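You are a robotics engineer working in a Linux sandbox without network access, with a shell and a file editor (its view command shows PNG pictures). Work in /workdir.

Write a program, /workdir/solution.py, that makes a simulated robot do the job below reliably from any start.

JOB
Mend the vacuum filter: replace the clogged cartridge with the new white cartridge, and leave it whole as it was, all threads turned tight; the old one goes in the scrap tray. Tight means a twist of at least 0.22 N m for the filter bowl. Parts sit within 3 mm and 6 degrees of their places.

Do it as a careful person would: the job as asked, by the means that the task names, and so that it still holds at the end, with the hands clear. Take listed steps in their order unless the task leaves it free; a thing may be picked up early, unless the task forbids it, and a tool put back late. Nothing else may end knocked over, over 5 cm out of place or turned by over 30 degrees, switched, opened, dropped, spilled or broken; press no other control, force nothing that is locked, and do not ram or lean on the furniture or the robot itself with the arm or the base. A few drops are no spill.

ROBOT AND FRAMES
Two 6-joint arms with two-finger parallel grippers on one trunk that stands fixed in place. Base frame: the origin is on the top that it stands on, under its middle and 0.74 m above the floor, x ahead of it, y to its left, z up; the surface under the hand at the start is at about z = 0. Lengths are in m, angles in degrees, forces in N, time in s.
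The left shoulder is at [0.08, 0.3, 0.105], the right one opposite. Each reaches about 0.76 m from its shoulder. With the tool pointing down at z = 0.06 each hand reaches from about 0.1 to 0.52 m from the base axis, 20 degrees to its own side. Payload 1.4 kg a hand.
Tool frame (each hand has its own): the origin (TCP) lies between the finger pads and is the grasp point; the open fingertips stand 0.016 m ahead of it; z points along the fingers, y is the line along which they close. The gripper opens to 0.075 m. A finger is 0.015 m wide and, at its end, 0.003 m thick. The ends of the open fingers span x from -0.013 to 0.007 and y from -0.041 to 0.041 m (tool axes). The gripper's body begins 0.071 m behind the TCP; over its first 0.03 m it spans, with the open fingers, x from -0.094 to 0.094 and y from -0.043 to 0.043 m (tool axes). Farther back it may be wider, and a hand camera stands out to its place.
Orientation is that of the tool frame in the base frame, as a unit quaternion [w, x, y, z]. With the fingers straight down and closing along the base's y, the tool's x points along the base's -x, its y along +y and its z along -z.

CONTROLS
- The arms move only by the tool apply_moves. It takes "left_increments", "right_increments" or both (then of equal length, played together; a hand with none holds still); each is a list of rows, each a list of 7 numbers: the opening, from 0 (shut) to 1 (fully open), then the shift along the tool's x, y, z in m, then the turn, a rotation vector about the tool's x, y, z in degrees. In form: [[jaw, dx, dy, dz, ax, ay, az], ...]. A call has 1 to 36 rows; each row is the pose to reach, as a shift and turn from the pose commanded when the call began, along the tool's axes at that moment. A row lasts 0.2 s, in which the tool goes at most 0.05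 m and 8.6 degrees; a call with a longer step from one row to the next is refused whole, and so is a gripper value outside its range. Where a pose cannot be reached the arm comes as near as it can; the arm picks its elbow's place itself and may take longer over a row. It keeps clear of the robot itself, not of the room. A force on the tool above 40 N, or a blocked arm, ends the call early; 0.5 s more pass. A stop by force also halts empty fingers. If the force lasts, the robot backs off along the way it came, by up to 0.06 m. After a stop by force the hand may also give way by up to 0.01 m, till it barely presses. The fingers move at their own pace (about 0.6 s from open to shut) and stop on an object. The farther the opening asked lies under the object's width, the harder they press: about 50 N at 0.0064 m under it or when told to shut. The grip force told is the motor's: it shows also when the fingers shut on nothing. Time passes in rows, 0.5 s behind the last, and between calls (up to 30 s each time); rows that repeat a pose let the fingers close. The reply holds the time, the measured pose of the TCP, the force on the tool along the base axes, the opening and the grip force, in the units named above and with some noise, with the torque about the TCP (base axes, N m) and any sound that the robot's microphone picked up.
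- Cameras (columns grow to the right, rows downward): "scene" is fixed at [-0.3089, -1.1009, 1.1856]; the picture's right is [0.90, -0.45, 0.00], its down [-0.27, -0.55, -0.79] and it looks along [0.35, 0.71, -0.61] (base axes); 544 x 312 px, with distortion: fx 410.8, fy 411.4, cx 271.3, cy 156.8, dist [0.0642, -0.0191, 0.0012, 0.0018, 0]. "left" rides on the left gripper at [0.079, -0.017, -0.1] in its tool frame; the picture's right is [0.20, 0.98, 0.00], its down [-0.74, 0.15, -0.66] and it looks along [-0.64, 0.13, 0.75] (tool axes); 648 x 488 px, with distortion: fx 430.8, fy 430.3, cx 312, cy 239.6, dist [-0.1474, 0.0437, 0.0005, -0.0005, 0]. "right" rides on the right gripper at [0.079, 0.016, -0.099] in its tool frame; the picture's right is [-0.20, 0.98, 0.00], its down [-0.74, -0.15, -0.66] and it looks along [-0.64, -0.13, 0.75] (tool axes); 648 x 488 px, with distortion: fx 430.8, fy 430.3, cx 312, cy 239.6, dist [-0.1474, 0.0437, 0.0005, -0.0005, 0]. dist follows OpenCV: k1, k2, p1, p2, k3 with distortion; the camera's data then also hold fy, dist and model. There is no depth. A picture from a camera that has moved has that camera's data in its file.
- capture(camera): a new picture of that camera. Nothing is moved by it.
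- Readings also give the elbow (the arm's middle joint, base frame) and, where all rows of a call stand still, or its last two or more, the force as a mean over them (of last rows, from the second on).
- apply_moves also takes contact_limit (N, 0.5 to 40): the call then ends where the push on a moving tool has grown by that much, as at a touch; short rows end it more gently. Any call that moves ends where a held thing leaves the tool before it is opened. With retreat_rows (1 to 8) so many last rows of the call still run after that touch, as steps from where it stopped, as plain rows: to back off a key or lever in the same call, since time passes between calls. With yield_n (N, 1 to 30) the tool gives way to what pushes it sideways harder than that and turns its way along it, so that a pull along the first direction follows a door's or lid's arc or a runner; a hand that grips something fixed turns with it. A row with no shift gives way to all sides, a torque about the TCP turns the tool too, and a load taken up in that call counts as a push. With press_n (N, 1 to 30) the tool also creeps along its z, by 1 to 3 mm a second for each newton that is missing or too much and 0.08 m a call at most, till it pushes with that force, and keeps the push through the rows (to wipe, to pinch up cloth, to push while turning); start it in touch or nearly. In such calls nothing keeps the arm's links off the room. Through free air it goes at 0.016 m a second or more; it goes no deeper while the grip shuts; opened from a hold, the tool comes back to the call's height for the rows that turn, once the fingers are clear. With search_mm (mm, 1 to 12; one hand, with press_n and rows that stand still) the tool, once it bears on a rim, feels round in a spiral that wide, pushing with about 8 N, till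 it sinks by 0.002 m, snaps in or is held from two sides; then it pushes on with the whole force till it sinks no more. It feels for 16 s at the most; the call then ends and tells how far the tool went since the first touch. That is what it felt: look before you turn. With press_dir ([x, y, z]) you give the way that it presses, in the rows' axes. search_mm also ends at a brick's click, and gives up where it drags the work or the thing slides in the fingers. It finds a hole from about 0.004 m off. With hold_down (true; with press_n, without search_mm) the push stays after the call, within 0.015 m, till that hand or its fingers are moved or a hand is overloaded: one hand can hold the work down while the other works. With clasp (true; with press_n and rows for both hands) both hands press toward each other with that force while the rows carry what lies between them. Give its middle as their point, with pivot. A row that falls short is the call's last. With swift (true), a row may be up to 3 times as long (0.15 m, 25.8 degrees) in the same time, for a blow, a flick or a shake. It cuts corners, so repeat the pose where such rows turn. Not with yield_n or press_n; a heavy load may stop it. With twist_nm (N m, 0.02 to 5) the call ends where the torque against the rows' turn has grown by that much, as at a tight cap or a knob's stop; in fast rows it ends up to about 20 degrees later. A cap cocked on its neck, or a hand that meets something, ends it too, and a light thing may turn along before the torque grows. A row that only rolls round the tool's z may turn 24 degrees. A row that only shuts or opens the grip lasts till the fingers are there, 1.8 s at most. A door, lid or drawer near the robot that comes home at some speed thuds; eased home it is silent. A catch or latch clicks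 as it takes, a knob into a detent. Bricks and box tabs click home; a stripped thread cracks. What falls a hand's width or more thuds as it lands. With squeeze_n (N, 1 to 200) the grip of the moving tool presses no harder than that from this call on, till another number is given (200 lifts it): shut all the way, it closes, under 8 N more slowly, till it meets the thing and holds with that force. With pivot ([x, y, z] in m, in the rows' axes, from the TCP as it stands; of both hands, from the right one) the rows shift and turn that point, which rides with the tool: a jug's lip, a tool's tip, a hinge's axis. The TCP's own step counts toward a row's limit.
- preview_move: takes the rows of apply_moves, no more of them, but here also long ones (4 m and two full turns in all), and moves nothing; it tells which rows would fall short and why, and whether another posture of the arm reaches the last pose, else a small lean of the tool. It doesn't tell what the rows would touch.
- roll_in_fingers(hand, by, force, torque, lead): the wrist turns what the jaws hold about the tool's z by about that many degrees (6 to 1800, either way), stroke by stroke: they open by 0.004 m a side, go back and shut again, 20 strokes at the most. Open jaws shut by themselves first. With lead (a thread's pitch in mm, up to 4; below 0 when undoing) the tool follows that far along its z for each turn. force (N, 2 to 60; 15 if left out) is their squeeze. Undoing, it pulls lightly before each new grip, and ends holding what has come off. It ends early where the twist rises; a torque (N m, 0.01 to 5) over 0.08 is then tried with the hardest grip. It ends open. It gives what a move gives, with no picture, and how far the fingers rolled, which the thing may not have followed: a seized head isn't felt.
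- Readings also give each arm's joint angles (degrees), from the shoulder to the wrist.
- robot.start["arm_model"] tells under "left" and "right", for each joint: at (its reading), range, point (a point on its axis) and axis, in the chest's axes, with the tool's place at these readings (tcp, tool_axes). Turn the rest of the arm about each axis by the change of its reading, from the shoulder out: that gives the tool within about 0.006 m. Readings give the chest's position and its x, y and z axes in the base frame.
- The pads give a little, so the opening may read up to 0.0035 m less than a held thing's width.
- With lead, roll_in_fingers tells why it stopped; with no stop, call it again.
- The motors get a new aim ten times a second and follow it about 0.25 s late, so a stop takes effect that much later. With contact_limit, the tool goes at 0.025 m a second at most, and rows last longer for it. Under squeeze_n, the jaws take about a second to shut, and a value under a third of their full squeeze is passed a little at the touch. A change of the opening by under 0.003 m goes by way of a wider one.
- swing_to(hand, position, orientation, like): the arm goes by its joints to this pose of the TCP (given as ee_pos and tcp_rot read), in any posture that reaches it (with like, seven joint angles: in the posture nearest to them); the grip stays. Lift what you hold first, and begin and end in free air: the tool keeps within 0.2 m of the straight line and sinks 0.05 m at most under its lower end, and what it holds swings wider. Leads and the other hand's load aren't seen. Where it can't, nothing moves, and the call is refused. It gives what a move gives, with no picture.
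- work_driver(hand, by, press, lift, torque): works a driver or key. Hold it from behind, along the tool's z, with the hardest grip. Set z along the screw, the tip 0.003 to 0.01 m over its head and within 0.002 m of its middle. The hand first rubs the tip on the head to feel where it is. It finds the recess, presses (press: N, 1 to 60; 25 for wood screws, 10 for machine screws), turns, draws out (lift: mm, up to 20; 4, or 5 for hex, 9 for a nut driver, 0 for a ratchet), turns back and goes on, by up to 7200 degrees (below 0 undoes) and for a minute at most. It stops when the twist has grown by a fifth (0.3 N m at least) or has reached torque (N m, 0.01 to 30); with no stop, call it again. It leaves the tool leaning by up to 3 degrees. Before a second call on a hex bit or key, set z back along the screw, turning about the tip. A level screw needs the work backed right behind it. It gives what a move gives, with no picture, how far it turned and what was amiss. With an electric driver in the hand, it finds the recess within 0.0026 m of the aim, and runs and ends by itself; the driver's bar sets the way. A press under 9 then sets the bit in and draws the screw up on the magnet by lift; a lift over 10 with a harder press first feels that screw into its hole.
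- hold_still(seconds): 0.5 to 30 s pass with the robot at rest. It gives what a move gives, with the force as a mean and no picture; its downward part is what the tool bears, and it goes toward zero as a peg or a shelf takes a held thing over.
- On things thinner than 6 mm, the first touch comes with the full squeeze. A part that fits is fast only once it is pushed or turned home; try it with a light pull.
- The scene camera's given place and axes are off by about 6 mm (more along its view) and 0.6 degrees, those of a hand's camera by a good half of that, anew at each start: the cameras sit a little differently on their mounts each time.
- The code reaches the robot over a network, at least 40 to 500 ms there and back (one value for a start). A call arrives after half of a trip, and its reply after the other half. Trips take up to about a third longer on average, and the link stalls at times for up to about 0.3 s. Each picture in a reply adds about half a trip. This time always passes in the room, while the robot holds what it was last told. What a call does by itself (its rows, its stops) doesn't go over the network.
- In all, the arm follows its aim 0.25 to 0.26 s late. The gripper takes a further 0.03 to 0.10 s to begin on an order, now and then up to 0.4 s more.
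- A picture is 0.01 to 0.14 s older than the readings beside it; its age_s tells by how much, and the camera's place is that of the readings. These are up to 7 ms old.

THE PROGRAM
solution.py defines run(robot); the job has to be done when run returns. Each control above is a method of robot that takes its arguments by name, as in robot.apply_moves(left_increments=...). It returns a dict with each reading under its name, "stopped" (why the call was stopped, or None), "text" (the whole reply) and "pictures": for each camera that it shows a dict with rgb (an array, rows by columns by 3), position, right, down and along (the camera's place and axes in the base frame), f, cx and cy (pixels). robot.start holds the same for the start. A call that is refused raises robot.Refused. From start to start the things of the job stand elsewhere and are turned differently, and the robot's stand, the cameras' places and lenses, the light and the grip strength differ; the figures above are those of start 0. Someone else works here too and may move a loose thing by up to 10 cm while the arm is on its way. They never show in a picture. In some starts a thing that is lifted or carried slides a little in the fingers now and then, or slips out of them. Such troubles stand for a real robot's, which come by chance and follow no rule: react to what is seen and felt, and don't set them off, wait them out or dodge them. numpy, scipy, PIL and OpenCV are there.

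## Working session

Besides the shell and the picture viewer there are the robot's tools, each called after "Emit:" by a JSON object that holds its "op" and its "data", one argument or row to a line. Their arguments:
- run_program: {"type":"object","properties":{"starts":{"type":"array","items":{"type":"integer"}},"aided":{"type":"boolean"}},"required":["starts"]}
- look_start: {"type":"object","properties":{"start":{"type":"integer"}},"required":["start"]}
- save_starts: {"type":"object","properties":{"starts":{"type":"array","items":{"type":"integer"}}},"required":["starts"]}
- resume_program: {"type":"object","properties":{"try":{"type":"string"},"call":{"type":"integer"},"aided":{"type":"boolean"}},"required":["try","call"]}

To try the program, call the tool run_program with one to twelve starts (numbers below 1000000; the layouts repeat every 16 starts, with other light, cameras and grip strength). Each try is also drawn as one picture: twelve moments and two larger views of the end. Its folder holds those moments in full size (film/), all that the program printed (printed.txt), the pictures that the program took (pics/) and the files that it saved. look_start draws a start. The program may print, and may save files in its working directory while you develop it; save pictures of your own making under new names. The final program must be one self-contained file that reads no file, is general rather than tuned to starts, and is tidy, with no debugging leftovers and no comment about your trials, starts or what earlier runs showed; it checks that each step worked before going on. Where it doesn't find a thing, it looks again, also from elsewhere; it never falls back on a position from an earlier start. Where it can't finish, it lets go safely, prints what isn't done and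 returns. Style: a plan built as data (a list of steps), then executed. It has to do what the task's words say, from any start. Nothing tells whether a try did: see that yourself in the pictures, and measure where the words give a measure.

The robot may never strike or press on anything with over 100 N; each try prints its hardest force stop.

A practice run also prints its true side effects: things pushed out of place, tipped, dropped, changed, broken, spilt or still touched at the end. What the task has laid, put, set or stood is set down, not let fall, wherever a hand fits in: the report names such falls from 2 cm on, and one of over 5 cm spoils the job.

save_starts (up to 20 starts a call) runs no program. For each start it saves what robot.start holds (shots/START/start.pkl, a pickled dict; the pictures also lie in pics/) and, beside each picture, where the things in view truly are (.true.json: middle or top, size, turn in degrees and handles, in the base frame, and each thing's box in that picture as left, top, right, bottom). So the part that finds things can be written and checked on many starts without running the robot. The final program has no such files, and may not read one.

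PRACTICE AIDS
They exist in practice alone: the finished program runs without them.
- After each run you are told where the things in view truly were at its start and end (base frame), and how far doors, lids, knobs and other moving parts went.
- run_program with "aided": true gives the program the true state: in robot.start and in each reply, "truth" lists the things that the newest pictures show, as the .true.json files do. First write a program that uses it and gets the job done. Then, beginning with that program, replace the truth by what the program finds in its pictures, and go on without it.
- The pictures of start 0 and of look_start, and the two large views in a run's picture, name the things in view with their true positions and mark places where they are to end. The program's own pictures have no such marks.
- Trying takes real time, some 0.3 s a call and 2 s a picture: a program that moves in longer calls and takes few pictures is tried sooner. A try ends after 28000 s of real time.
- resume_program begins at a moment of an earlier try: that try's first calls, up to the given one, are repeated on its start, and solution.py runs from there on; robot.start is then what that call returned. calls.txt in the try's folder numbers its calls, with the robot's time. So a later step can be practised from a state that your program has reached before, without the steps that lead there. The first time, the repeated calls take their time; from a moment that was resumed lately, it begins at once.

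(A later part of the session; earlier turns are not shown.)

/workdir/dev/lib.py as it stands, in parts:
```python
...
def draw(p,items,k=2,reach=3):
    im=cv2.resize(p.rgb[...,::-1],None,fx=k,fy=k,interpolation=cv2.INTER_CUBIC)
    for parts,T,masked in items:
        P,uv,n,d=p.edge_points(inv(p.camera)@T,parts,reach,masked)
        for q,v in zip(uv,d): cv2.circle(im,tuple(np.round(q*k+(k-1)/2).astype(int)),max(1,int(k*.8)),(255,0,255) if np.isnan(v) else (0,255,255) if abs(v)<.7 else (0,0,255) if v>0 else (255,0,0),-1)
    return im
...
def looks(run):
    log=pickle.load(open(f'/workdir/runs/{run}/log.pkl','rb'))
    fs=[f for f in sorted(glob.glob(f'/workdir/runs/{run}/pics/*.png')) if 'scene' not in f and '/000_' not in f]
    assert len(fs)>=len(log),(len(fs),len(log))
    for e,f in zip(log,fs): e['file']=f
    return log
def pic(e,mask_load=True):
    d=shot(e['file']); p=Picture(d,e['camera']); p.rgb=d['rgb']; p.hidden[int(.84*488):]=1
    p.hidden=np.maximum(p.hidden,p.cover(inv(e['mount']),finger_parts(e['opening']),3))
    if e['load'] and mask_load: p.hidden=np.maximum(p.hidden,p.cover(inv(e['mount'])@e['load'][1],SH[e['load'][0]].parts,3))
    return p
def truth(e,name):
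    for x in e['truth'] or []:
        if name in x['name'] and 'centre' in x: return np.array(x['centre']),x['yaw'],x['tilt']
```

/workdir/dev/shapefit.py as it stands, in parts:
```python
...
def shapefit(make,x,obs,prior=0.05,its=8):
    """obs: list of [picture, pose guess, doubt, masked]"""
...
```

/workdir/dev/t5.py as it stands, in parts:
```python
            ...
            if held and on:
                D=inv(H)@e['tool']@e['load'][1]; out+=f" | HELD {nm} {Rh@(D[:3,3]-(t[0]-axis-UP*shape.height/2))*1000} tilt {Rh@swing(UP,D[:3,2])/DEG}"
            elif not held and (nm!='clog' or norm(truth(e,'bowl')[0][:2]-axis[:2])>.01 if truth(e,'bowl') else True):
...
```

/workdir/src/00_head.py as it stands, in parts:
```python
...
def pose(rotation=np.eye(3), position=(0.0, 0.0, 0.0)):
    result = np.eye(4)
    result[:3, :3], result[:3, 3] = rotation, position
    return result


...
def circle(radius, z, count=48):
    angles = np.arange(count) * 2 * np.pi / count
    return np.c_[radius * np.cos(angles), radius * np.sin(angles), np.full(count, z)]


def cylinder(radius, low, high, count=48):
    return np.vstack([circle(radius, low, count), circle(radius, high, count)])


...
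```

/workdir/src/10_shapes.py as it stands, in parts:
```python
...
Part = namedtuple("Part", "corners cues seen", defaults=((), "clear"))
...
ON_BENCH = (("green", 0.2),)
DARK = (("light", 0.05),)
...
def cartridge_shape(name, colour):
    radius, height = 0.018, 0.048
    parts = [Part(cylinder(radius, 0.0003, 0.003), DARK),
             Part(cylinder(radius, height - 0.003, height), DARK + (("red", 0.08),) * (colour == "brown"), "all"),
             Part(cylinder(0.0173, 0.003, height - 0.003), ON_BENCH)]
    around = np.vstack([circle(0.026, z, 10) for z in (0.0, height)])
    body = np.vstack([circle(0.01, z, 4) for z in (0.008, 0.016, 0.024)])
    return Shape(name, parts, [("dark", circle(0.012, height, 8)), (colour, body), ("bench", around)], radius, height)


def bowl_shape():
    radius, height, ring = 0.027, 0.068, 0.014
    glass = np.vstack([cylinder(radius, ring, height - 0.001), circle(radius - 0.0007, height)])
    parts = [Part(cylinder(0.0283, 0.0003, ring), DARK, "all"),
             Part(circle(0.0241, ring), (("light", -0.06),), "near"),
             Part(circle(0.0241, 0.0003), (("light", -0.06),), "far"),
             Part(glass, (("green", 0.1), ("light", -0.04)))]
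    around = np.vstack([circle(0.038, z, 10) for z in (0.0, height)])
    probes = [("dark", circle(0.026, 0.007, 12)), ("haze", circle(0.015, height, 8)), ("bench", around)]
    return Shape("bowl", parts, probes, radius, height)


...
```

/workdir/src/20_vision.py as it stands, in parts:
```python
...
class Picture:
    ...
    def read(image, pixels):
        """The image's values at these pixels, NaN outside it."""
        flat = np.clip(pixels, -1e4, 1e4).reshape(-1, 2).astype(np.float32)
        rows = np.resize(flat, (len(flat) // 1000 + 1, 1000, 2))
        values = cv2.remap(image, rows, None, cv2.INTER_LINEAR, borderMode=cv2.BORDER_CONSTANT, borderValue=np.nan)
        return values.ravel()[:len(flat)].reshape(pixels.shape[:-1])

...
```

View /workdir/runs/010_start0/film.png

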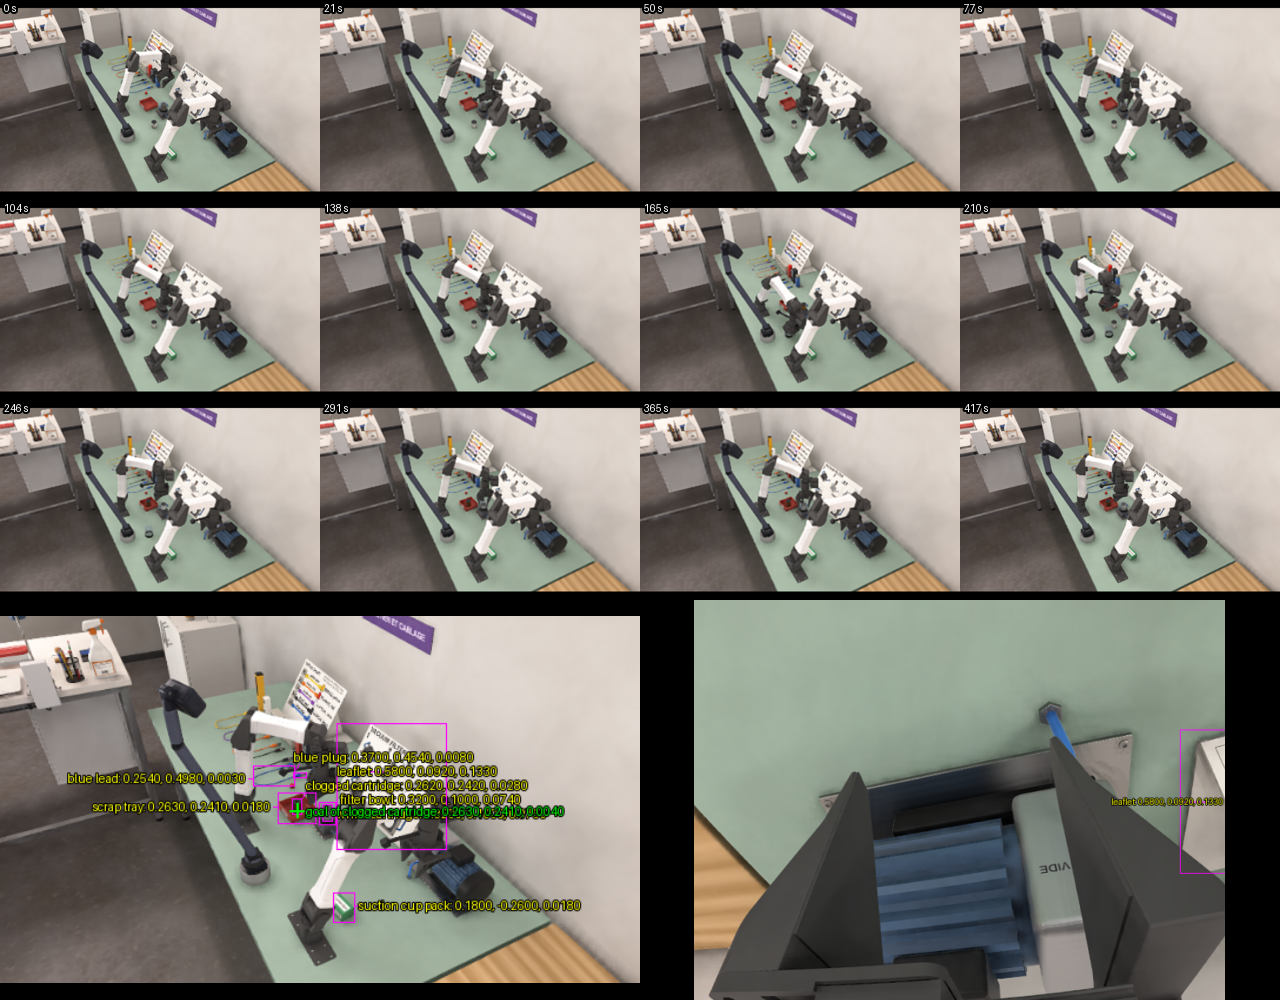

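```bash
cd /workdir; python dev/t5.py 010_start0 010_start1 010_start2 2>&1 | cut -c1-200; cat dev/t3.py dev/t4.py
```

```text
/workdir/dev/t5.py:16: RuntimeWarning: Mean of empty slice
  body=np.nanmean(p.share(shape.probes[1][0],carried(H@pose(position=UP*z),shape.probes[1][1])))
010_start0
5 z155 0.95  | bowl ON 0.61 110 c0.76 [ 3.1 0.3 -3.2] | white off 0.40 43 c0.16
7 z154 0.96  | bowl ON 0.62 114 c0.75 [ 3.1 0.6 -3.1] | white off 0.38 40 c0.07
11 z133 0.98  | bowl ON 0.54 119 c0.74 [ 1.9 0.3 -2.8] | white off 0.35 46 c0.15
13 z77 0.92  | bowl ON 0.48 144 c0.79 [ 1.9 0.5 -1.5] | white off 0.40 69 c0.08
16 z75 0.93  | bowl ON 0.41 123 c0.82 [ 1.8 0.3 -1.5] | white off 0.40 73 c0.19
18 z76 0.94  | bowl ON 0.54 159 c0.62 [ 1.9 0.3 -1.6] | white off 0.39 68 c0.07
21 z76 0.90  | bowl ON 0.53 152 c0.58 [ 1.8 0.7 -1.3] | white off 0.38 67 c0.00
24 z76 0.81  | bowl ON 0.47 138 c0.61 [ 2.3 0. -1.8] | white off 0.38 66 c0.02
90 z156 0.95  | bowl off 0.10 18 c0.00 | clog ON 0.80 86 c0.75 [ 1.3 0.2 -1.9] | white off 0.68 73 c0.00
94 z126 0.98  | bowl off 0.08 17 c0.00 | clog ON 0.76 103 c0.57 [ 0.7 0.4 -1.3] | white off 0.62 84 c0.00
96 z82 0.96  | bowl off 0.12 29 c0.00 | clog ON 0.78 132 c0.75 [ 0.9 0.4 -1. ] | white off 0.67 113 c0.00
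127 z155 0.97  | bowl off 0.20 16 cnan | clog off 0.00 0 cnan
130 z123 0.98  | bowl off 0.13 18 cnan | clog off 0.00 0 c0.00 | HELD white [ 1.2 0.6 -1.5] tilt [ 0.2 -0.2 0. ]
134 z107 0.98  | bowl off 0.09 13 cnan | clog off 0.00 0 cnan | HELD white [ 1.  0.6 -1.3] tilt [-0. -0.1 0. ]
136 z80 0.93  | bowl off 0.06 11 c0.00 | clog off 0.00 0 cnan | HELD white [ 0.5 0.2 -0.8] tilt [-0.1 -0.2 0. ]
140 z154 0.95  | bowl off 0.12 20 c0.00 | clog off 0.76 81 c0.00 | white ON 0.76 81 c0.72 [ 1.1 0.1 -2. ]
159 z155 0.96  | clog off 0.00 0 cnan | white ON 0.00 0 cnan [0. 0. 0.]
161 z148 0.99  | white ON 0.60 18 c1.00 [-0.3 0.  0. ]
164 z144 0.98  | HELD bowl [ 2.5 0.4 -2.2] tilt [-0.1 -2.  0. ] | white ON 0.76 22 cnan [-0.5 -0.  0.6]
166 z99 0.97  | HELD bowl [ 1.6 0.4 -1.8] tilt [-0.  0.1 0. ] | white ON 0.00 0 cnan [0. 0. 0.]
168 z94 0.98  | HELD bowl [ 2.1 0.5 -2.2] tilt [-0.2 -0.2 0. ] | white ON 0.00 0 cnan [0. 0. 0.]
172 z94 0.97  | HELD bowl [ 1.3 0.3 -2. ] tilt [-0.2 -0.  0. ] | white ON 0.00 0 cnan [ 0. -0. -0.]
174 z95 0.96  | HELD bowl [ 2.8 0.6 -1.2] tilt [ 0.5 -0.4 0. ] | white ON 0.00 0 cnan [ 0. -0. 0.]
178 z80 0.90  | HELD bowl [ 2.3 0.2 -1.6] tilt [0. 0.2 0. ] | white ON 0.00 0 cnan [-0. 0. 0.]
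225 z155 0.96  | bowl ON 0.61 112 c0.71 [ 3.2 0.7 -3.2] | white ON 0.51 56 c0.70 [ 0.9 0.2 -1.7]
010_start1
5 z155 0.97  | bowl ON 0.64 109 c0.93 [ 2.6 0.7 -3.6] | white off 0.40 44 c0.43
7 z155 0.99  | bowl ON 0.64 111 c0.95 [ 2.7 0.5 -3.4] | white off 0.43 47 c0.42
11 z135 0.98  | bowl ON 0.62 124 c0.95 [ 2.  0.5 -3.2] | white off 0.37 48 c0.49
13 z76 0.98  | bowl ON 0.40 119 c1.00 [ 1.8 0.3 -1.5] | white off 0.46 80 c0.57
16 z76 0.97  | bowl ON 0.50 149 c0.92 [ 1.9 0.1 -2. ] | white off 0.41 73 c0.41
18 z76 0.91  | bowl ON 0.54 161 c0.58 [ 1.7 0.1 -1.2] | white off 0.43 76 c0.22
20 z76 0.97  | bowl ON 0.52 160 c0.82 [ 1.9 0.6 -1.7] | white off 0.45 77 c0.28
22 z75 0.94  | bowl ON 0.23 72 c0.34 [1.1 0.8 1.1] | white off 0.23 42 c0.00
89 z154 0.97  | bowl off 0.12 21 c0.00 | clog ON 0.75 81 c0.67 [ 0.9 0.1 -1.6] | white off 0.65 70 c0.00
93 z126 0.98  | bowl off 0.06 12 c0.04 | clog ON 0.75 101 c0.58 [ 0.4 -0.3 -1.1] | white off 0.62 83 c0.00
95 z83 0.98  | bowl off 0.09 22 c0.14 | clog ON 0.77 120 c0.68 [ 0.5 -0.2 -0.8] | white off 0.65 101 c0.00
142 z154 0.99  | bowl off 0.19 13 cnan | clog off 0.00 0 cnan
145 z122 0.99  | bowl off 0.12 16 cnan | clog off 0.00 0 c0.00 | HELD white [ 0.8 0.8 -0.8] tilt [0.4 0.3 0. ]
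149 z106 0.99  | bowl off 0.12 17 cnan | clog off 0.00 0 cnan | HELD white [ 1.3 0.3 -0.8] tilt [ 0.1 -1.3 0. ]
151 z109 0.99  | bowl off 0.10 14 cnan | clog off 0.00 0 cnan | HELD white [ 1.7 0.1 -1. ] tilt [ 0. -0.2 0. ]
152 z109 1.00  | bowl off 0.12 16 cnan | clog off 0.00 0 cnan | HELD white [ 1.7 0.1 -1. ] tilt [ 0. -0.1 0. ]
153 z109 1.00  | bowl off 0.13 17 cnan | clog off 0.00 0 cnan | HELD white [ 1.7 0.1 -1. ] tilt [-0. -0.1 0. ]
154 z109 1.00  | bowl off 0.12 17 cnan | clog off 0.00 0 cnan | HELD white [ 1.7 0.1 -0.9] tilt [-0. -0.1 0. ]
158 z102 0.99  | bowl off 0.11 15 cnan | clog off 0.00 0 cnan | HELD white [ 1.  0.6 -0.8] tilt [ 0.1 -0.3 0. ]
162 z155 0.98  | bowl off 0.07 11 c0.07 | clog off 0.00 0 c0.00 | white off 0.00 0 c0.02
180 z156 0.98  | clog off 0.00 0 cnan | white off 0.00 0 cnan
182 z147 0.98  | HELD bowl [ 1.8 0.4 -2. ] tilt [-0.1 -0.3 0. ] | white off 0.00 0 c0.00
184 z143 0.99  | HELD bowl [ 2.2 0.2 -1.7] tilt [-0.1 0.1 0. ] | white off 0.00 0 cnan
186 z97 0.99  | HELD bowl [ 1.9 0.4 -1.8] tilt [-0.  0.2 0. ] | white off 0.00 0 cnan
189 z92 0.98  | HELD bowl [ 1.9 0.4 -2. ] tilt [0. 0.3 0. ] | white off 0.00 0 cnan
192 z92 0.99  | HELD bowl [ 2.8 0.2 -1.9] tilt [-0.2 -0.1 0. ] | white off 0.00 0 cnan
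194 z92 0.98  | HELD bowl [ 1.9 0.9 -2.2] tilt [0.2 0.1 0. ] | white off 0.00 0 cnan
197 z93 0.98  | HELD bowl [ 2.2 0.9 -1.8] tilt [0.2 0.1 0. ] | white off 0.00 0 cnan
199 z92 0.97  | HELD bowl [ 2.4 0.1 -2.2] tilt [-0.2 -0.2 0. ] | white off 0.00 0 cnan
201 z92 0.94  | white off 0.00 0 cnan
206 z79 0.91  | HELD bowl [ 2.1 0.2 -1.4] tilt [0.1 0.2 0. ] | white off 0.00 0 cnan
251 z154 0.99  | bowl ON 0.73 128 c0.89 [ 2.8 0.7 -3.1] | white off 0.00 0 c0.36
010_start2
5 z156 1.00  | bowl ON 0.47 90 c1.00 [ 2.8 0.7 -3.6] | white off 0.44 51 c0.73
6 z155 1.00  | bowl ON 0.47 88 c1.00 [ 3.  0.8 -3.9] | white off 0.43 50 c0.74
10 z134 0.98  | bowl ON 0.41 91 c1.00 [ 1.6 0.5 -3.2] | white off 0.37 52 c0.65
12 z77 0.98  | bowl ON 0.37 121 c1.00 [ 1.7 0.4 -2. ] | white off 0.44 84 c0.91
15 z76 0.98  | bowl ON 0.37 119 c0.99 [ 1.9 -0.1 -2.3] | white off 0.42 82 c0.69
17 z76 0.87  | bowl ON 0.41 136 c0.55 [ 1.5 0.2 -1.5] | white off 0.42 82 c0.16
19 z76 0.99  | bowl ON 0.40 132 c0.88 [ 1.4 0.8 -1.4] | white off 0.42 82 c0.50
21 z76 1.00  | bowl ON 0.34 113 c0.61 [-0.2 0.2 0.1] | white off 0.41 80 c0.30
81 z155 0.99  | bowl off 0.12 22 c0.38 | clog ON 0.78 87 c0.65 [ 1.  0.5 -1.7] | white off 0.68 76 c0.00
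85 z126 0.99  | bowl off 0.08 18 c0.39 | clog ON 0.73 106 c0.49 [ 0.5 0.3 -1. ] | white off 0.61 89 c0.01
87 z82 0.99  | bowl off 0.14 36 c0.50 | clog ON 0.75 132 c0.68 [ 0.7 0.1 -0.6] | white off 0.64 114 c0.02
121 z155 0.98  | bowl off 0.00 0 cnan | clog off 0.00 0 cnan
124 z123 1.00  | bowl off 0.11 16 cnan | clog off 0.00 0 c0.00 | HELD white [ 0.4 0.7 -0.9] tilt [-0.2 0.1 0. ]
126 z108 0.99  | bowl off 0.18 27 cnan | clog off 0.00 0 cnan | HELD white [ 0.6 -0.2 -1.1] tilt [0.1 0.1 0. ]
128 z108 1.00  | bowl off 0.14 22 cnan | clog off 0.00 0 cnan | HELD white [ 0.2 0.6 -1.3] tilt [0.1 0.1 0. ]
130 z81 0.98  | bowl off 0.16 32 c0.68 | clog off 0.00 0 cnan | HELD white [ 0.3 0.3 -0.5] tilt [ 0. -0.1 0. ]
134 z156 0.98  | bowl off 0.14 24 c0.48 | clog off 0.74 86 c0.00 | white ON 0.74 86 c0.67 [ 0.6 0.5 -1.5]
exec(open('dev/lib.py').read()); exec(open('dev/shapefit.py').read())
p=load('runs/007_start3/pics/165_left.png'); cam=p.camera; p.camera=nominal('left')
m=p.fit(finger_parts(0.075),np.eye(4),[.004]*3+[0.6*DEG]*3,25); mount=inv(m.pose)@nominal('left')
def prep(r,n,w=0.075):
    p=load('runs/%03d_start3/pics/%03d_left.png'%(r,n)); p.tool=p.camera@inv(nominal('left')); p.camera=p.tool@mount; p.hidden=p.cover(inv(mount),finger_parts(w),3); p.hidden[412:]=1
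    return p
def make(x):
    R,t,rp,b=x/1000; H=0.048
    return [Part(cylinder(R,0.0003,t),DARK),Part(cylinder(R,H-t,H),DARK,'all'),Part(cylinder(rp,t,H-t),ON_BENCH)]
obs=[]
for r,n in ((7,127),(7,165),(3,34),(3,37)):
    p=prep(r,n); h=p.fit(HEAD.parts,pose(position=[.312,.2,0]),[.01]*3+[4*DEG]*3,25); print(h.share,h.count)
    ok=h.share>.8 and r==7
    if ok: p.camera=pose(position=[.32,.2,0])@inv(h.pose)@p.camera
    obs.append([p,pose(position=[.308,.053,0]),[.003,.003,.001,.4*DEG,.4*DEG,1e-3],True] if ok else [p,p.candidates(WHITE,[pose()])[0],[.01,.01,.01,3*DEG,3*DEG,1e-3],True])
for n in (149,152,154):
    p=prep(7,n,.0345); obs.append([p,p.tool@pose(DOWN,[0,0,.032]),[.005,.002,.005,3*DEG,3*DEG,1e-3],False])
x,cur=shapefit(make,[18,3,17,6],obs)
for o,T in zip(obs,cur):
    D=inv(o[0].tool@pose(DOWN))@T; print(T[:3,3]*1000,turn_of(T)/DEG,'| in hand',D[:3,3]*1000,turn_of(D)/DEG)
ims=[draw(o[0],[(make(x),T,o[3])],2)[100:700,380:880] for o,T in zip(obs,cur)]
cv2.imwrite('/tmp/m.png',np.hstack([ims[i] for i in (3,4,5)]))
exec(open('dev/lib.py').read())
class R: start=pickle.load(open('shots/0/start.pkl','rb'))
for side in ('left','right'):
    a=Arm(R,side); print(a.place_of(a.tool),abs(a.pose_at(a.place_of(a.tool))-a.tool).max(),a.given_mount[:3,3])
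    t=time.time()
    for z in (.032,.085,.14,.16):
        for roll in (0,60,-100):
            print(z,roll,''.join('#' if a.reaches(a.pose_at([0.3,r,z,0,0,roll*DEG])) else '.' for r in np.arange(.06,.54,.02)))
    print(time.time()-t)
    for p in ((.15,.2),(.13,-.07),(.3,.15),(.42,.0),(.34,-.15),(.26,.38),(.15,.05)):
        v=a.viewpoint(np.r_[p,.02]); print(p,None if v is None else (v[:3,3],a.place_of(v)*[1/DEG,1,1,1/DEG,1/DEG,1/DEG]))
```

```bash
cd /workdir; cat > dev/t6.py <<'EOF'
exec(open('dev/lib.py').read()); exec(open('dev/shapefit.py').read())
warnings.simplefilter('ignore')
obs={'bowl':[],'white':[],'clog':[]}
for run in ['009_start0','009_start1','009_start2','010_start0','010_start1','010_start2']:
    try: L=looks(run)
    except Exception as ex: print(run,ex); continue
    axis=truth(L[0],'clog')[0]*[1,1,0]
    for e in L:
        if 'found' not in e or 'camera' not in e or norm(e['found'][:2,3]-axis[:2])>.025: continue
        p=pic(e); m=p.fit(HEAD.parts+[Part(cylinder(.028,.052,.107))],e['found'],[.01]*3+[3*DEG]*3,20)
        if m.share<.9: continue
        H=m.pose
        for nm,shape,z in (('bowl',BOWL,.04),('clog',CLOGGED,.052),('white',WHITE,.052)):
            t=truth(e,nm); on=t is not None and norm(t[0][:2]-axis[:2])<.004
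            held=e['load'] and nm in e['load'][0]
            if not on: continue
            b=truth(e,'bowl')
            if nm!='bowl' and b and norm(b[0][:2]-axis[:2])<.03: continue
            if nm!='bowl' and e['load'] and 'bowl' in e['load'][0]: continue
            G=pose(H[:3,:3],H[:3,3]+H[:3,:3]@(t[0]-axis-UP*shape.height/2))
            s=1 if not held else 2.5
            obs[nm].append([p,G,[.0002*s]*3+[.2*DEG*(1+4*bool(held))]*2+[1e-4],not held,run,e['n']])
print({k:len(v) for k,v in obs.items()})
def mb(x):
    R,ring,bore,g,H,z0,b2=x/1000
    glass=np.vstack([cylinder(g,ring,H-0.001),circle(g-0.0007,H)])
    return [Part(cylinder(R,z0,ring),DARK,'all'),Part(circle(bore,ring),(("light",-0.06),),'near'),Part(circle(b2,z0),(("light",-0.06),),'far'),Part(glass,(("green",0.1),("light",-0.04)))]
def mc(x,brown=False):
    R,t,rp,H,z0,R2,t2=x/1000
    return [Part(cylinder(R,z0,t),DARK),Part(cylinder(R2,H-t2,H),DARK+(("red",0.08),)*brown,'all'),Part(cylinder(rp,t,H-t2),ON_BENCH)]
def rep(o,cur):
    for q,T in zip(o,cur):
        pass
ob=obs['bowl'][::2]
x,cur=shapefit(mb,[28.3,14,24.1,27,68,.3,24.1],[o[:4] for o in ob],its=6); print(np.round(x,2).tolist())
pickle.dump(x,open('/tmp/xb.pkl','wb'))
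ims=[draw(o[0],[(mb(x),T,o[3])],2)[100:800,280:980] for o,T in zip(ob,cur)]
cv2.imwrite('/tmp/m.png',np.hstack([ims[i] for i in (1,-4)]))
for nm in ('white','clog'):
    x,cur=shapefit(lambda x:mc(x,nm=='clog'),[18,3,17.3,48,.3,18,3],[o[:4] for o in obs[nm]],its=6); print(nm,np.round(x,2).tolist())
EOF
time python dev/t6.py
```

```text
{'bowl': 39, 'white': 16, 'clog': 9}
[27.6 15.6 25.7 26.3 68.1  1.8 23.8] [0.7 0.6 0.5 0.6 0.6 0.6 0.6 0.7 0.6 0.6 0.6 0.8 0.7 0.7 0.7 0.7 0.5 0.4 0.4 0.3]
[27.58, 15.63, 25.75, 26.33, 68.06, 1.81, 23.82]
[17.8  5.6 17.2 47.7  0.3 17.8  3.1] [0.6 0.5 0.6 0.8 0.6 0.5 0.5 0.5 0.5 0.5 0.5 0.6 0.6 0.5 0.6 0.7]
white [17.76, 5.55, 17.18, 47.68, 0.29, 17.84, 3.07]
[17.9  5.3 17.2 47.9  0.6 17.8  3.2] [0.8 0.8 0.8 0.8 0.8 0.8 0.8 0.8 0.8]
clog [17.91, 5.35, 17.16, 47.88, 0.63, 17.79, 3.24]
real	0m23.405s
user	0m22.284s
sys	0m1.116s
```

View /tmp/m.png

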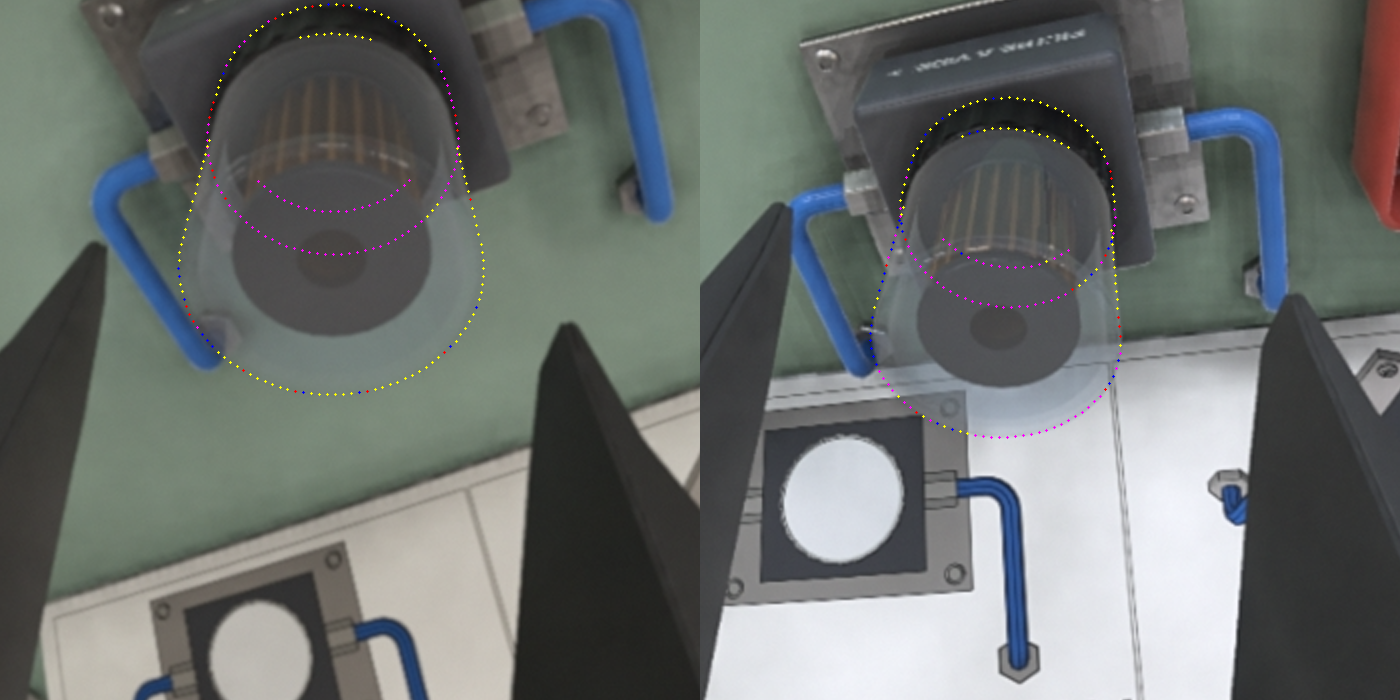

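```bash
cd /workdir; cat >> dev/t6.py <<'EOF'
ob=obs['bowl'][:]
ob=[o for o in ob if not o[3]]+[o for o in ob if o[3]][::2]
for run in ['010_start0','010_start1','010_start2']:
    L=looks(run); axis=truth(L[0],'clog')[0]*[1,1,0]
    for e in L:
        t=truth(e,'bowl')
        if t is None: continue
        if 'found' in e and not e['load'] and norm(e['found'][:2,3]-t[0][:2])<.03 and norm(t[0][:2]-axis[:2])>.05 and e['n']>140:
            ob.append([pic(e),e['found'],[.005]*3+[2*DEG]*2+[1e-4],True,run,e['n']])
print(len(ob),[(o[3],o[5]) for o in ob])
x,cur=shapefit(mb,[27.6,15,24.1,26.4,68,1,24.1],[o[:4] for o in ob],its=8); print(np.round(x,2).tolist())
ims=[draw(o[0],[(mb(x),T,o[3])],2)[50:750,280:900] for o,T in zip(ob,cur)]
cv2.imwrite('/tmp/m.png',np.hstack([ims[i] for i in (1,3,-1)]))
EOF
time python dev/t6.py | tail -4
```

```text
clog [17.91, 5.35, 17.16, 47.88, 0.63, 17.79, 3.24]
35 [(False, 164), (False, 166), (False, 168), (False, 172), (False, 174), (False, 178), (False, 182), (False, 184), (False, 186), (False, 189), (False, 192), (False, 194), (False, 197), (False, 199), (False, 206), (True, 5), (True, 11), (True, 16), (True, 21), (True, 5), (True, 11), (True, 16), (True, 20), (True, 251), (True, 6), (True, 12), (True, 19), (True, 144), (True, 148), (True, 151), (True, 153), (True, 166), (True, 170), (True, 174), (True, 142)]
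[27.6 15.6 25.8 26.4 67.9  1.8 23.8] [0.8 0.6 0.6 0.6 0.6 0.6 0.8 0.8 0.8 0.7 0.7 0.7 0.7 0.7 0.7 0.7 0.6 0.5 0.6 0.7 0.6 0.6 0.6 0.8 0.5 0.5 0.5 0.9 0.8 0.8 0.8 0.9 0.8 0.8 0.7]
[27.58, 15.56, 25.79, 26.36, 67.94, 1.78, 23.83]
real	0m38.274s
user	0m37.185s
sys	0m1.242s
```

View /tmp/m.png

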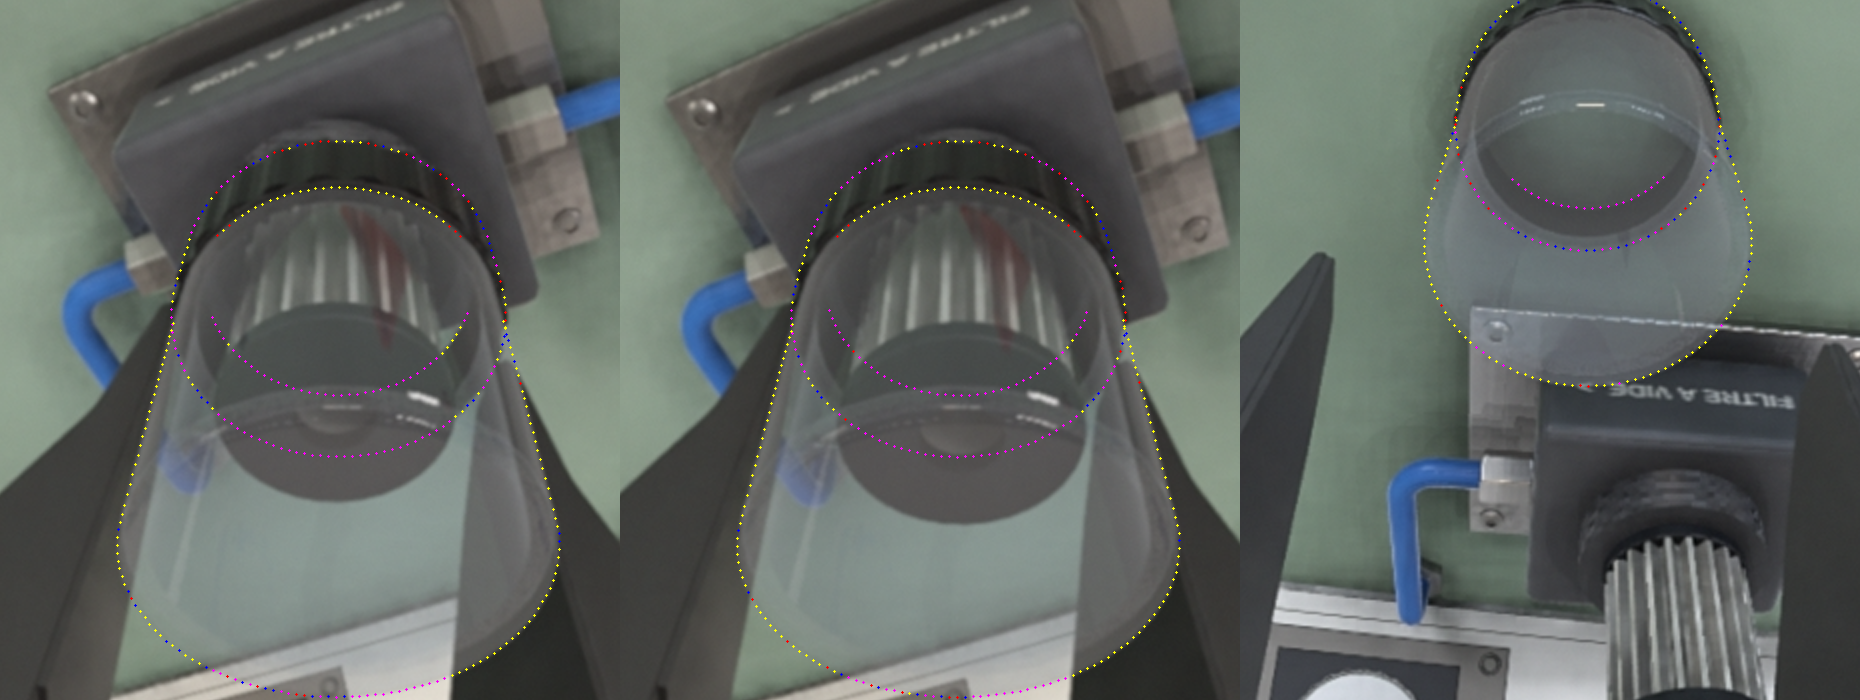

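```bash
cd /workdir; python - <<'EOF'
s=open('dev/t6.py').read()
a=s.index("ob=obs['bowl'][::2]"); b=s.index("ob=obs['bowl'][:]")
s=s[:a]+s[b:]
s=s.replace("R,ring,bore,g,H,z0,b2=x/1000","R,ring,bore,g,H,z0,b2,z2,z3=x/1000").replace("circle(b2,z0)","circle(b2,z2)").replace("circle(bore,ring)","circle(bore,z3)")
s=s.replace("x,cur=shapefit(mb,[27.6,15,24.1,26.4,68,1,24.1],[o[:4] for o in ob],its=8); print(np.round(x,2).tolist())",
"""for x0 in ([27.6,15.5,25.8,26.35,68,1.8,23.5,0.5,15.5],[27.6,15.5,23.5,26.35,68,1.8,23.5,1.0,15.4]):
    x,cur=shapefit(mb,x0,[o[:4] for o in ob],prior=2,its=5); print(np.round(x,2).tolist())""")
s=s.replace("(1,3,-1)","(1,-5,-1)")
open('dev/t6.py','w').write(s)
EOF
time python dev/t6.py | tail -4
```

```text
[27.6 15.3 26.5 26.3 68.   1.9 24.   1.4 17.3] [0.8 0.6 0.6 0.6 0.6 0.6 0.8 0.8 0.8 0.7 0.7 0.7 0.7 0.7 0.7 0.6 0.6 0.5 0.6 0.7 0.6 0.6 0.6 0.8 0.5 0.5 0.5 0.9 0.7 0.8 0.8 0.9 0.8 0.8 0.7]
[27.63, 15.33, 26.47, 26.32, 67.99, 1.91, 23.96, 1.38, 17.34]
[27.6 15.3 23.8 26.3 68.   1.9 24.   1.4 16.2] [0.7 0.5 0.5 0.5 0.5 0.5 0.8 0.8 0.7 0.6 0.6 0.6 0.6 0.6 0.6 0.6 0.5 0.4 0.5 0.6 0.6 0.5 0.5 0.7 0.4 0.4 0.4 0.9 0.7 0.7 0.6 0.9 0.8 0.7 0.7]
[27.64, 15.3, 23.85, 26.33, 67.97, 1.9, 23.97, 1.35, 16.17]
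real	0m30.483s
user	0m29.480s
sys	0m1.175s
```

View /tmp/m.png

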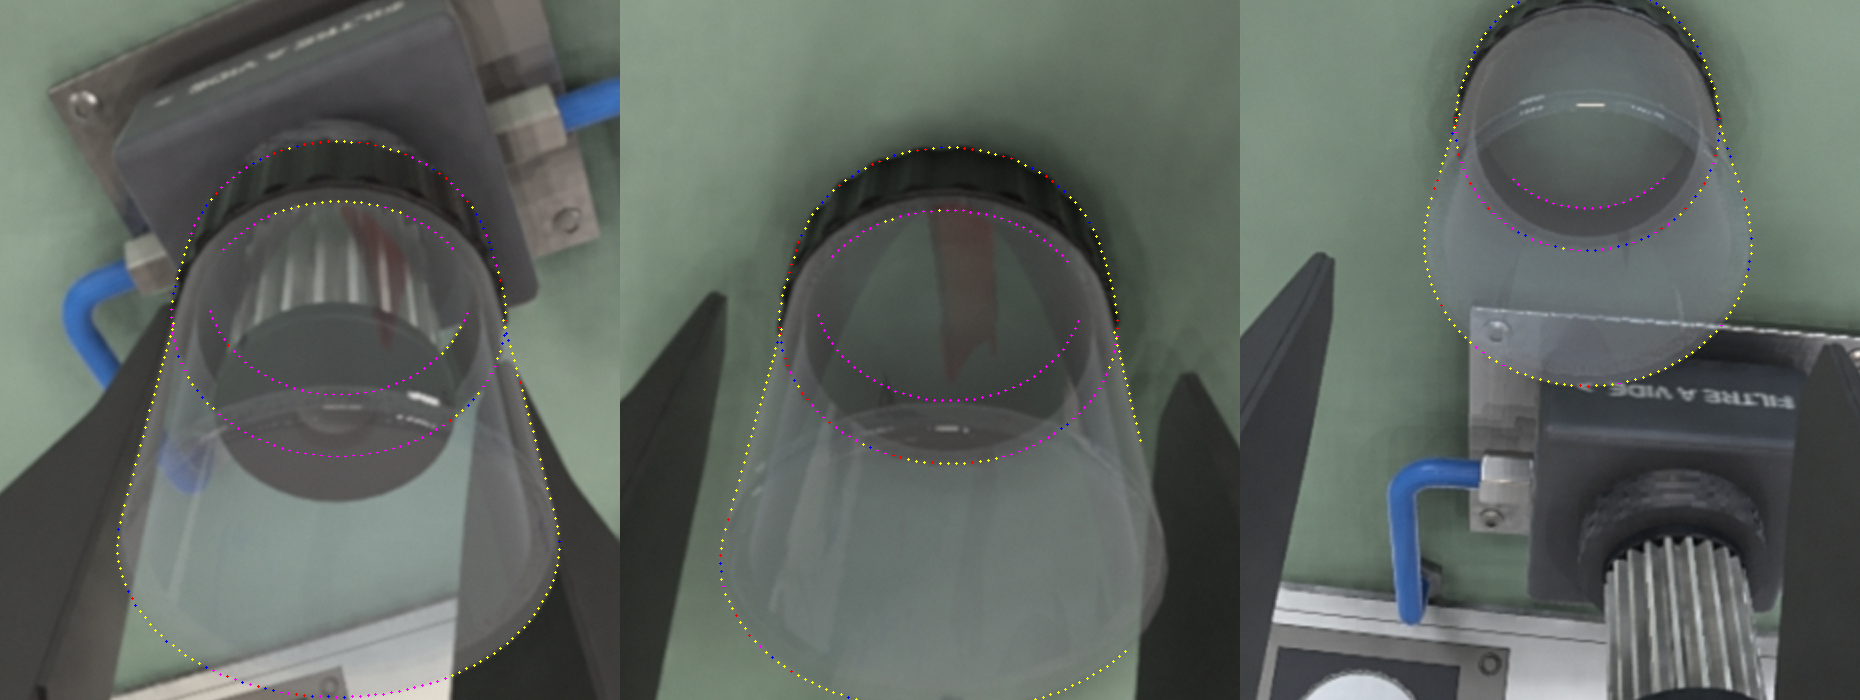

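```bash
cd /workdir; python - <<'EOF'
s=open('src/10_shapes.py').read()
s=s.replace('''    parts = [Part(cylinder(radius, 0.0003, 0.003), DARK),
             Part(cylinder(radius, height - 0.003, height), DARK + (("red", 0.08),) * (colour == "brown"), "all"),
             Part(cylinder(0.0173, 0.003, height - 0.003), ON_BENCH)]''','''    parts = [Part(cylinder(0.0178, 0.0004, 0.0054), DARK),
             Part(cylinder(0.0178, 0.0446, 0.0478), DARK + (("red", 0.08),) * (colour == "brown"), "all"),
             Part(cylinder(0.0172, 0.0054, 0.0446), ON_BENCH)]''')
s=s.replace('''    radius, height, ring = 0.027, 0.068, 0.014
    glass = np.vstack([cylinder(radius, ring, height - 0.001), circle(radius - 0.0007, height)])
    parts = [Part(cylinder(0.0283, 0.0003, ring), DARK, "all"),
             Part(circle(0.0241, ring), (("light", -0.06),), "near"),
             Part(circle(0.0241, 0.0003), (("light", -0.06),), "far"),''','''    radius, height, ring = 0.027, 0.068, 0.0153
    glass = np.vstack([cylinder(0.0263, ring, height - 0.001), circle(0.0256, height)])
    parts = [Part(cylinder(0.0276, 0.0019, ring), DARK, "all"),
             Part(circle(0.0263, 0.0169), (("light", -0.06),), "near"),
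             Part(circle(0.024, 0.0014), (("light", -0.06),), "far"),''')
open('src/10_shapes.py','w').write(s)
s=open('dev/t5.py').read()
s=s.replace("D=inv(H)@e['tool']@e['load'][1];","b=p.fit(shape.parts,e['tool']@e['load'][1],[0.004, 0.0007, 0.004, 1 * DEG, 4 * DEG, 1e-4],12,False); D=inv(H)@b.pose; out+=' %.2f'%b.share;")
s=s.replace("""                body=""","""                if not on: continue
                body=""").replace("exec(open('dev/lib.py').read())","exec(open('dev/lib.py').read()); warnings.simplefilter('ignore')")
open('dev/t5.py','w').write(s)
EOF
python dev/t5.py 010_start0 010_start1 010_start2 2>&1 | sed 's/| white ON 0.[0-5][^|]*//' | grep -E "ON|HELD" | cut -c1-120
```

```text
5 z155 0.95  | bowl ON 0.66 120 c0.76 [-0. -0.2 0.2]
7 z154 0.96  | bowl ON 0.68 128 c0.75 [-0.3 0.1 0.1]
11 z133 0.98  | bowl ON 0.58 128 c0.74 [-0.1 -0.1 0.3]
13 z77 0.92  | bowl ON 0.58 178 c0.79 [-0.1 0.  0.3]
16 z75 0.93  | bowl ON 0.51 156 c0.82 [-0.2 -0.2 0.4]
18 z76 0.94  | bowl ON 0.65 197 c0.62 [-0.1 -0.2 0.2]
21 z76 0.90  | bowl ON 0.66 192 c0.58 [-0.2 0.2 0.2]
24 z76 0.81  | bowl ON 0.58 175 c0.61 [ 0.3 -0.5 0.1]
90 z156 0.95  | clog ON 0.80 86 c0.75 [ 0.2 0.1 -0.5]
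94 z126 0.98  | clog ON 0.74 104 c0.57 [-0.  0.2 0. ]
96 z82 0.96  | clog ON 0.77 132 c0.75 [ 0.1 0.2 -0.1]
130 z123 0.98  0.56 | HELD white [ 0.4 0.4 -0.6] tilt [ 0.2 -0.1 0. ]
134 z107 0.98  0.52 | HELD white [ 0.4 0.5 -0.4] tilt [0. 0. 0.]
136 z80 0.93  0.61 | HELD white [-0.2 0.  0.1] tilt [-0.1 -0.1 0. ]
140 z154 0.95  | white ON 0.75 82 c0.72 [-0. -0. -0.7]
164 z144 0.98  0.82 | HELD bowl [ 0.5 -0.1 -0.5] tilt [-0.1 -1.8 0. ] | white ON 0.61 20 c1.00 [-0.7 -0.  0.4]
166 z99 0.97  0.58 | HELD bowl [-0.4 -0.1 -0. ] tilt [-0. 0. 0.] 
168 z94 0.98  0.57 | HELD bowl [ 0.1 0.1 -0.4] tilt [-0.1 -0.2 0. ] 
172 z94 0.97  0.55 | HELD bowl [-0.7 -0.2 -0.2] tilt [-0.1 -0.1 0. ] 
174 z95 0.96  0.57 | HELD bowl [0.7 0.2 0.5] tilt [ 0.6 -0.3 0. ] 
178 z80 0.90  0.56 | HELD bowl [ 0.3 -0.2 0.2] tilt [ 0.1 -0.  0. ] 
225 z155 0.96  | bowl ON 0.67 124 c0.71 [-0.2 0.2 0.1] 
5 z155 0.97  | bowl ON 0.67 118 c0.93 [-0.  0.2 0.1]
7 z155 0.99  | bowl ON 0.69 122 c0.95 [0. 0.2 0.2]
11 z135 0.98  | bowl ON 0.62 125 c0.95 [-0.  0.1 0.2]
13 z76 0.98  | bowl ON 0.50 151 c1.00 [-0.2 -0.  0.3]
16 z76 0.97  | bowl ON 0.62 185 c0.92 [-0. -0.3 -0.2]
18 z76 0.91  | bowl ON 0.65 197 c0.58 [-0.2 -0.3 0.6]
20 z76 0.97  | bowl ON 0.63 194 c0.82 [-0.  0.3 0.1]
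22 z75 0.94  | bowl ON 0.21 66 c0.34 [1.3 0.4 1.4]
89 z154 0.97  | clog ON 0.76 84 c0.67 [-0.1 -0.1 -0.1]
93 z126 0.98  | clog ON 0.76 104 c0.58 [-0.4 -0.4 0.3]
95 z83 0.98  | clog ON 0.77 119 c0.68 [-0.2 -0.4 0.2]
145 z122 0.99  0.61 | HELD white [0. 0.6 0.1] tilt [0.4 0.4 0. ]
149 z106 0.99  0.51 | HELD white [ 1.3 0.2 -0.2] tilt [ 0.1 -1.7 0. ]
151 z109 0.99  0.54 | HELD white [ 0.9 -0. -0. ] tilt [ 0.1 -0.  0. ]
152 z109 1.00  0.54 | HELD white [ 1. -0. -0.] tilt [ 0.1 -0.  0. ]
153 z109 1.00  0.53 | HELD white [ 1. 0. -0.] tilt [0. 0. 0.]
154 z109 1.00  0.54 | HELD white [ 1. -0. 0.] tilt [0. 0. 0.]
158 z102 0.99  0.51 | HELD white [ 0.6 0.5 -0. ] tilt [ 0.2 -0.4 0. ]
182 z147 0.99  0.83 | HELD bowl [-0.3 -0.1 -0.4] tilt [-0. -0.3 0. ]
184 z143 0.99  0.82 | HELD bowl [ 0.1 -0.3 0. ] tilt [-0.1 0.1 0. ]
186 z97 0.99  0.75 | HELD bowl [-0.1 -0.1 -0. ] tilt [-0.  0.2 0. ]
189 z92 0.98  0.67 | HELD bowl [-0.2 -0. -0.2] tilt [0. 0.3 0. ]
192 z92 0.99  0.71 | HELD bowl [ 0.7 -0.2 -0.2] tilt [-0.2 -0.1 0. ]
194 z92 0.97  0.71 | HELD bowl [-0.1 0.5 -0.5] tilt [0.2 0.1 0. ]
197 z93 0.98  0.72 | HELD bowl [ 0.2 0.5 -0. ] tilt [0.2 0.1 0. ]
199 z92 0.97  0.70 | HELD bowl [ 0.3 -0.4 -0.5] tilt [-0.1 -0.1 0. ]
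206 z79 0.91  0.66 | HELD bowl [ 0. -0.2 0.4] tilt [0.2 0.1 0. ]
251 z154 0.99  | bowl ON 0.78 138 c0.89 [-0.  0.3 0.6]
5 z156 1.00  | bowl ON 0.53 100 c1.00 [ 0.3 0.6 -0.5]
6 z155 1.00  | bowl ON 0.53 100 c1.00 [ 0.4 0.6 -0.6]
10 z134 0.98  | bowl ON 0.42 94 c1.00 [-0.2 0.2 -0.2]
12 z77 0.98  | bowl ON 0.47 156 c1.00 [ 0.3 0.1 -0.6]
15 z76 0.98  | bowl ON 0.49 161 c0.99 [ 0.3 -0.6 -0.7]
17 z76 0.87  | bowl ON 0.52 176 c0.55 [-0.1 -0.1 -0. ]
19 z76 0.99  | bowl ON 0.52 173 c0.88 [-0.3 0.5 0. ]
21 z76 1.00  | bowl ON 0.56 184 c0.61 [ 1.6 0.1 -0.2]
81 z155 0.99  | clog ON 0.74 87 c0.65 [ 0.  0.4 -0.2]
85 z126 0.99  | clog ON 0.75 110 c0.49 [-0.2 0.1 0.3]
87 z82 0.99  | clog ON 0.76 136 c0.68 [ 0.1 -0.  0.2]
124 z123 1.00  0.61 | HELD white [-0.2 0.5 -0. ] tilt [-0.2 0.3 0. ]
126 z108 0.99  0.56 | HELD white [-0.1 -0.3 -0.2] tilt [0.1 0.2 0. ]
128 z108 1.00  0.56 | HELD white [-0.5 0.4 -0.4] tilt [0. 0.2 0. ]
130 z81 0.98  0.63 | HELD white [-0.4 0.2 0.3] tilt [0. 0. 0.]
134 z156 0.98  | white ON 0.75 87 c0.67 [-0.4 0.3 -0. ]
```

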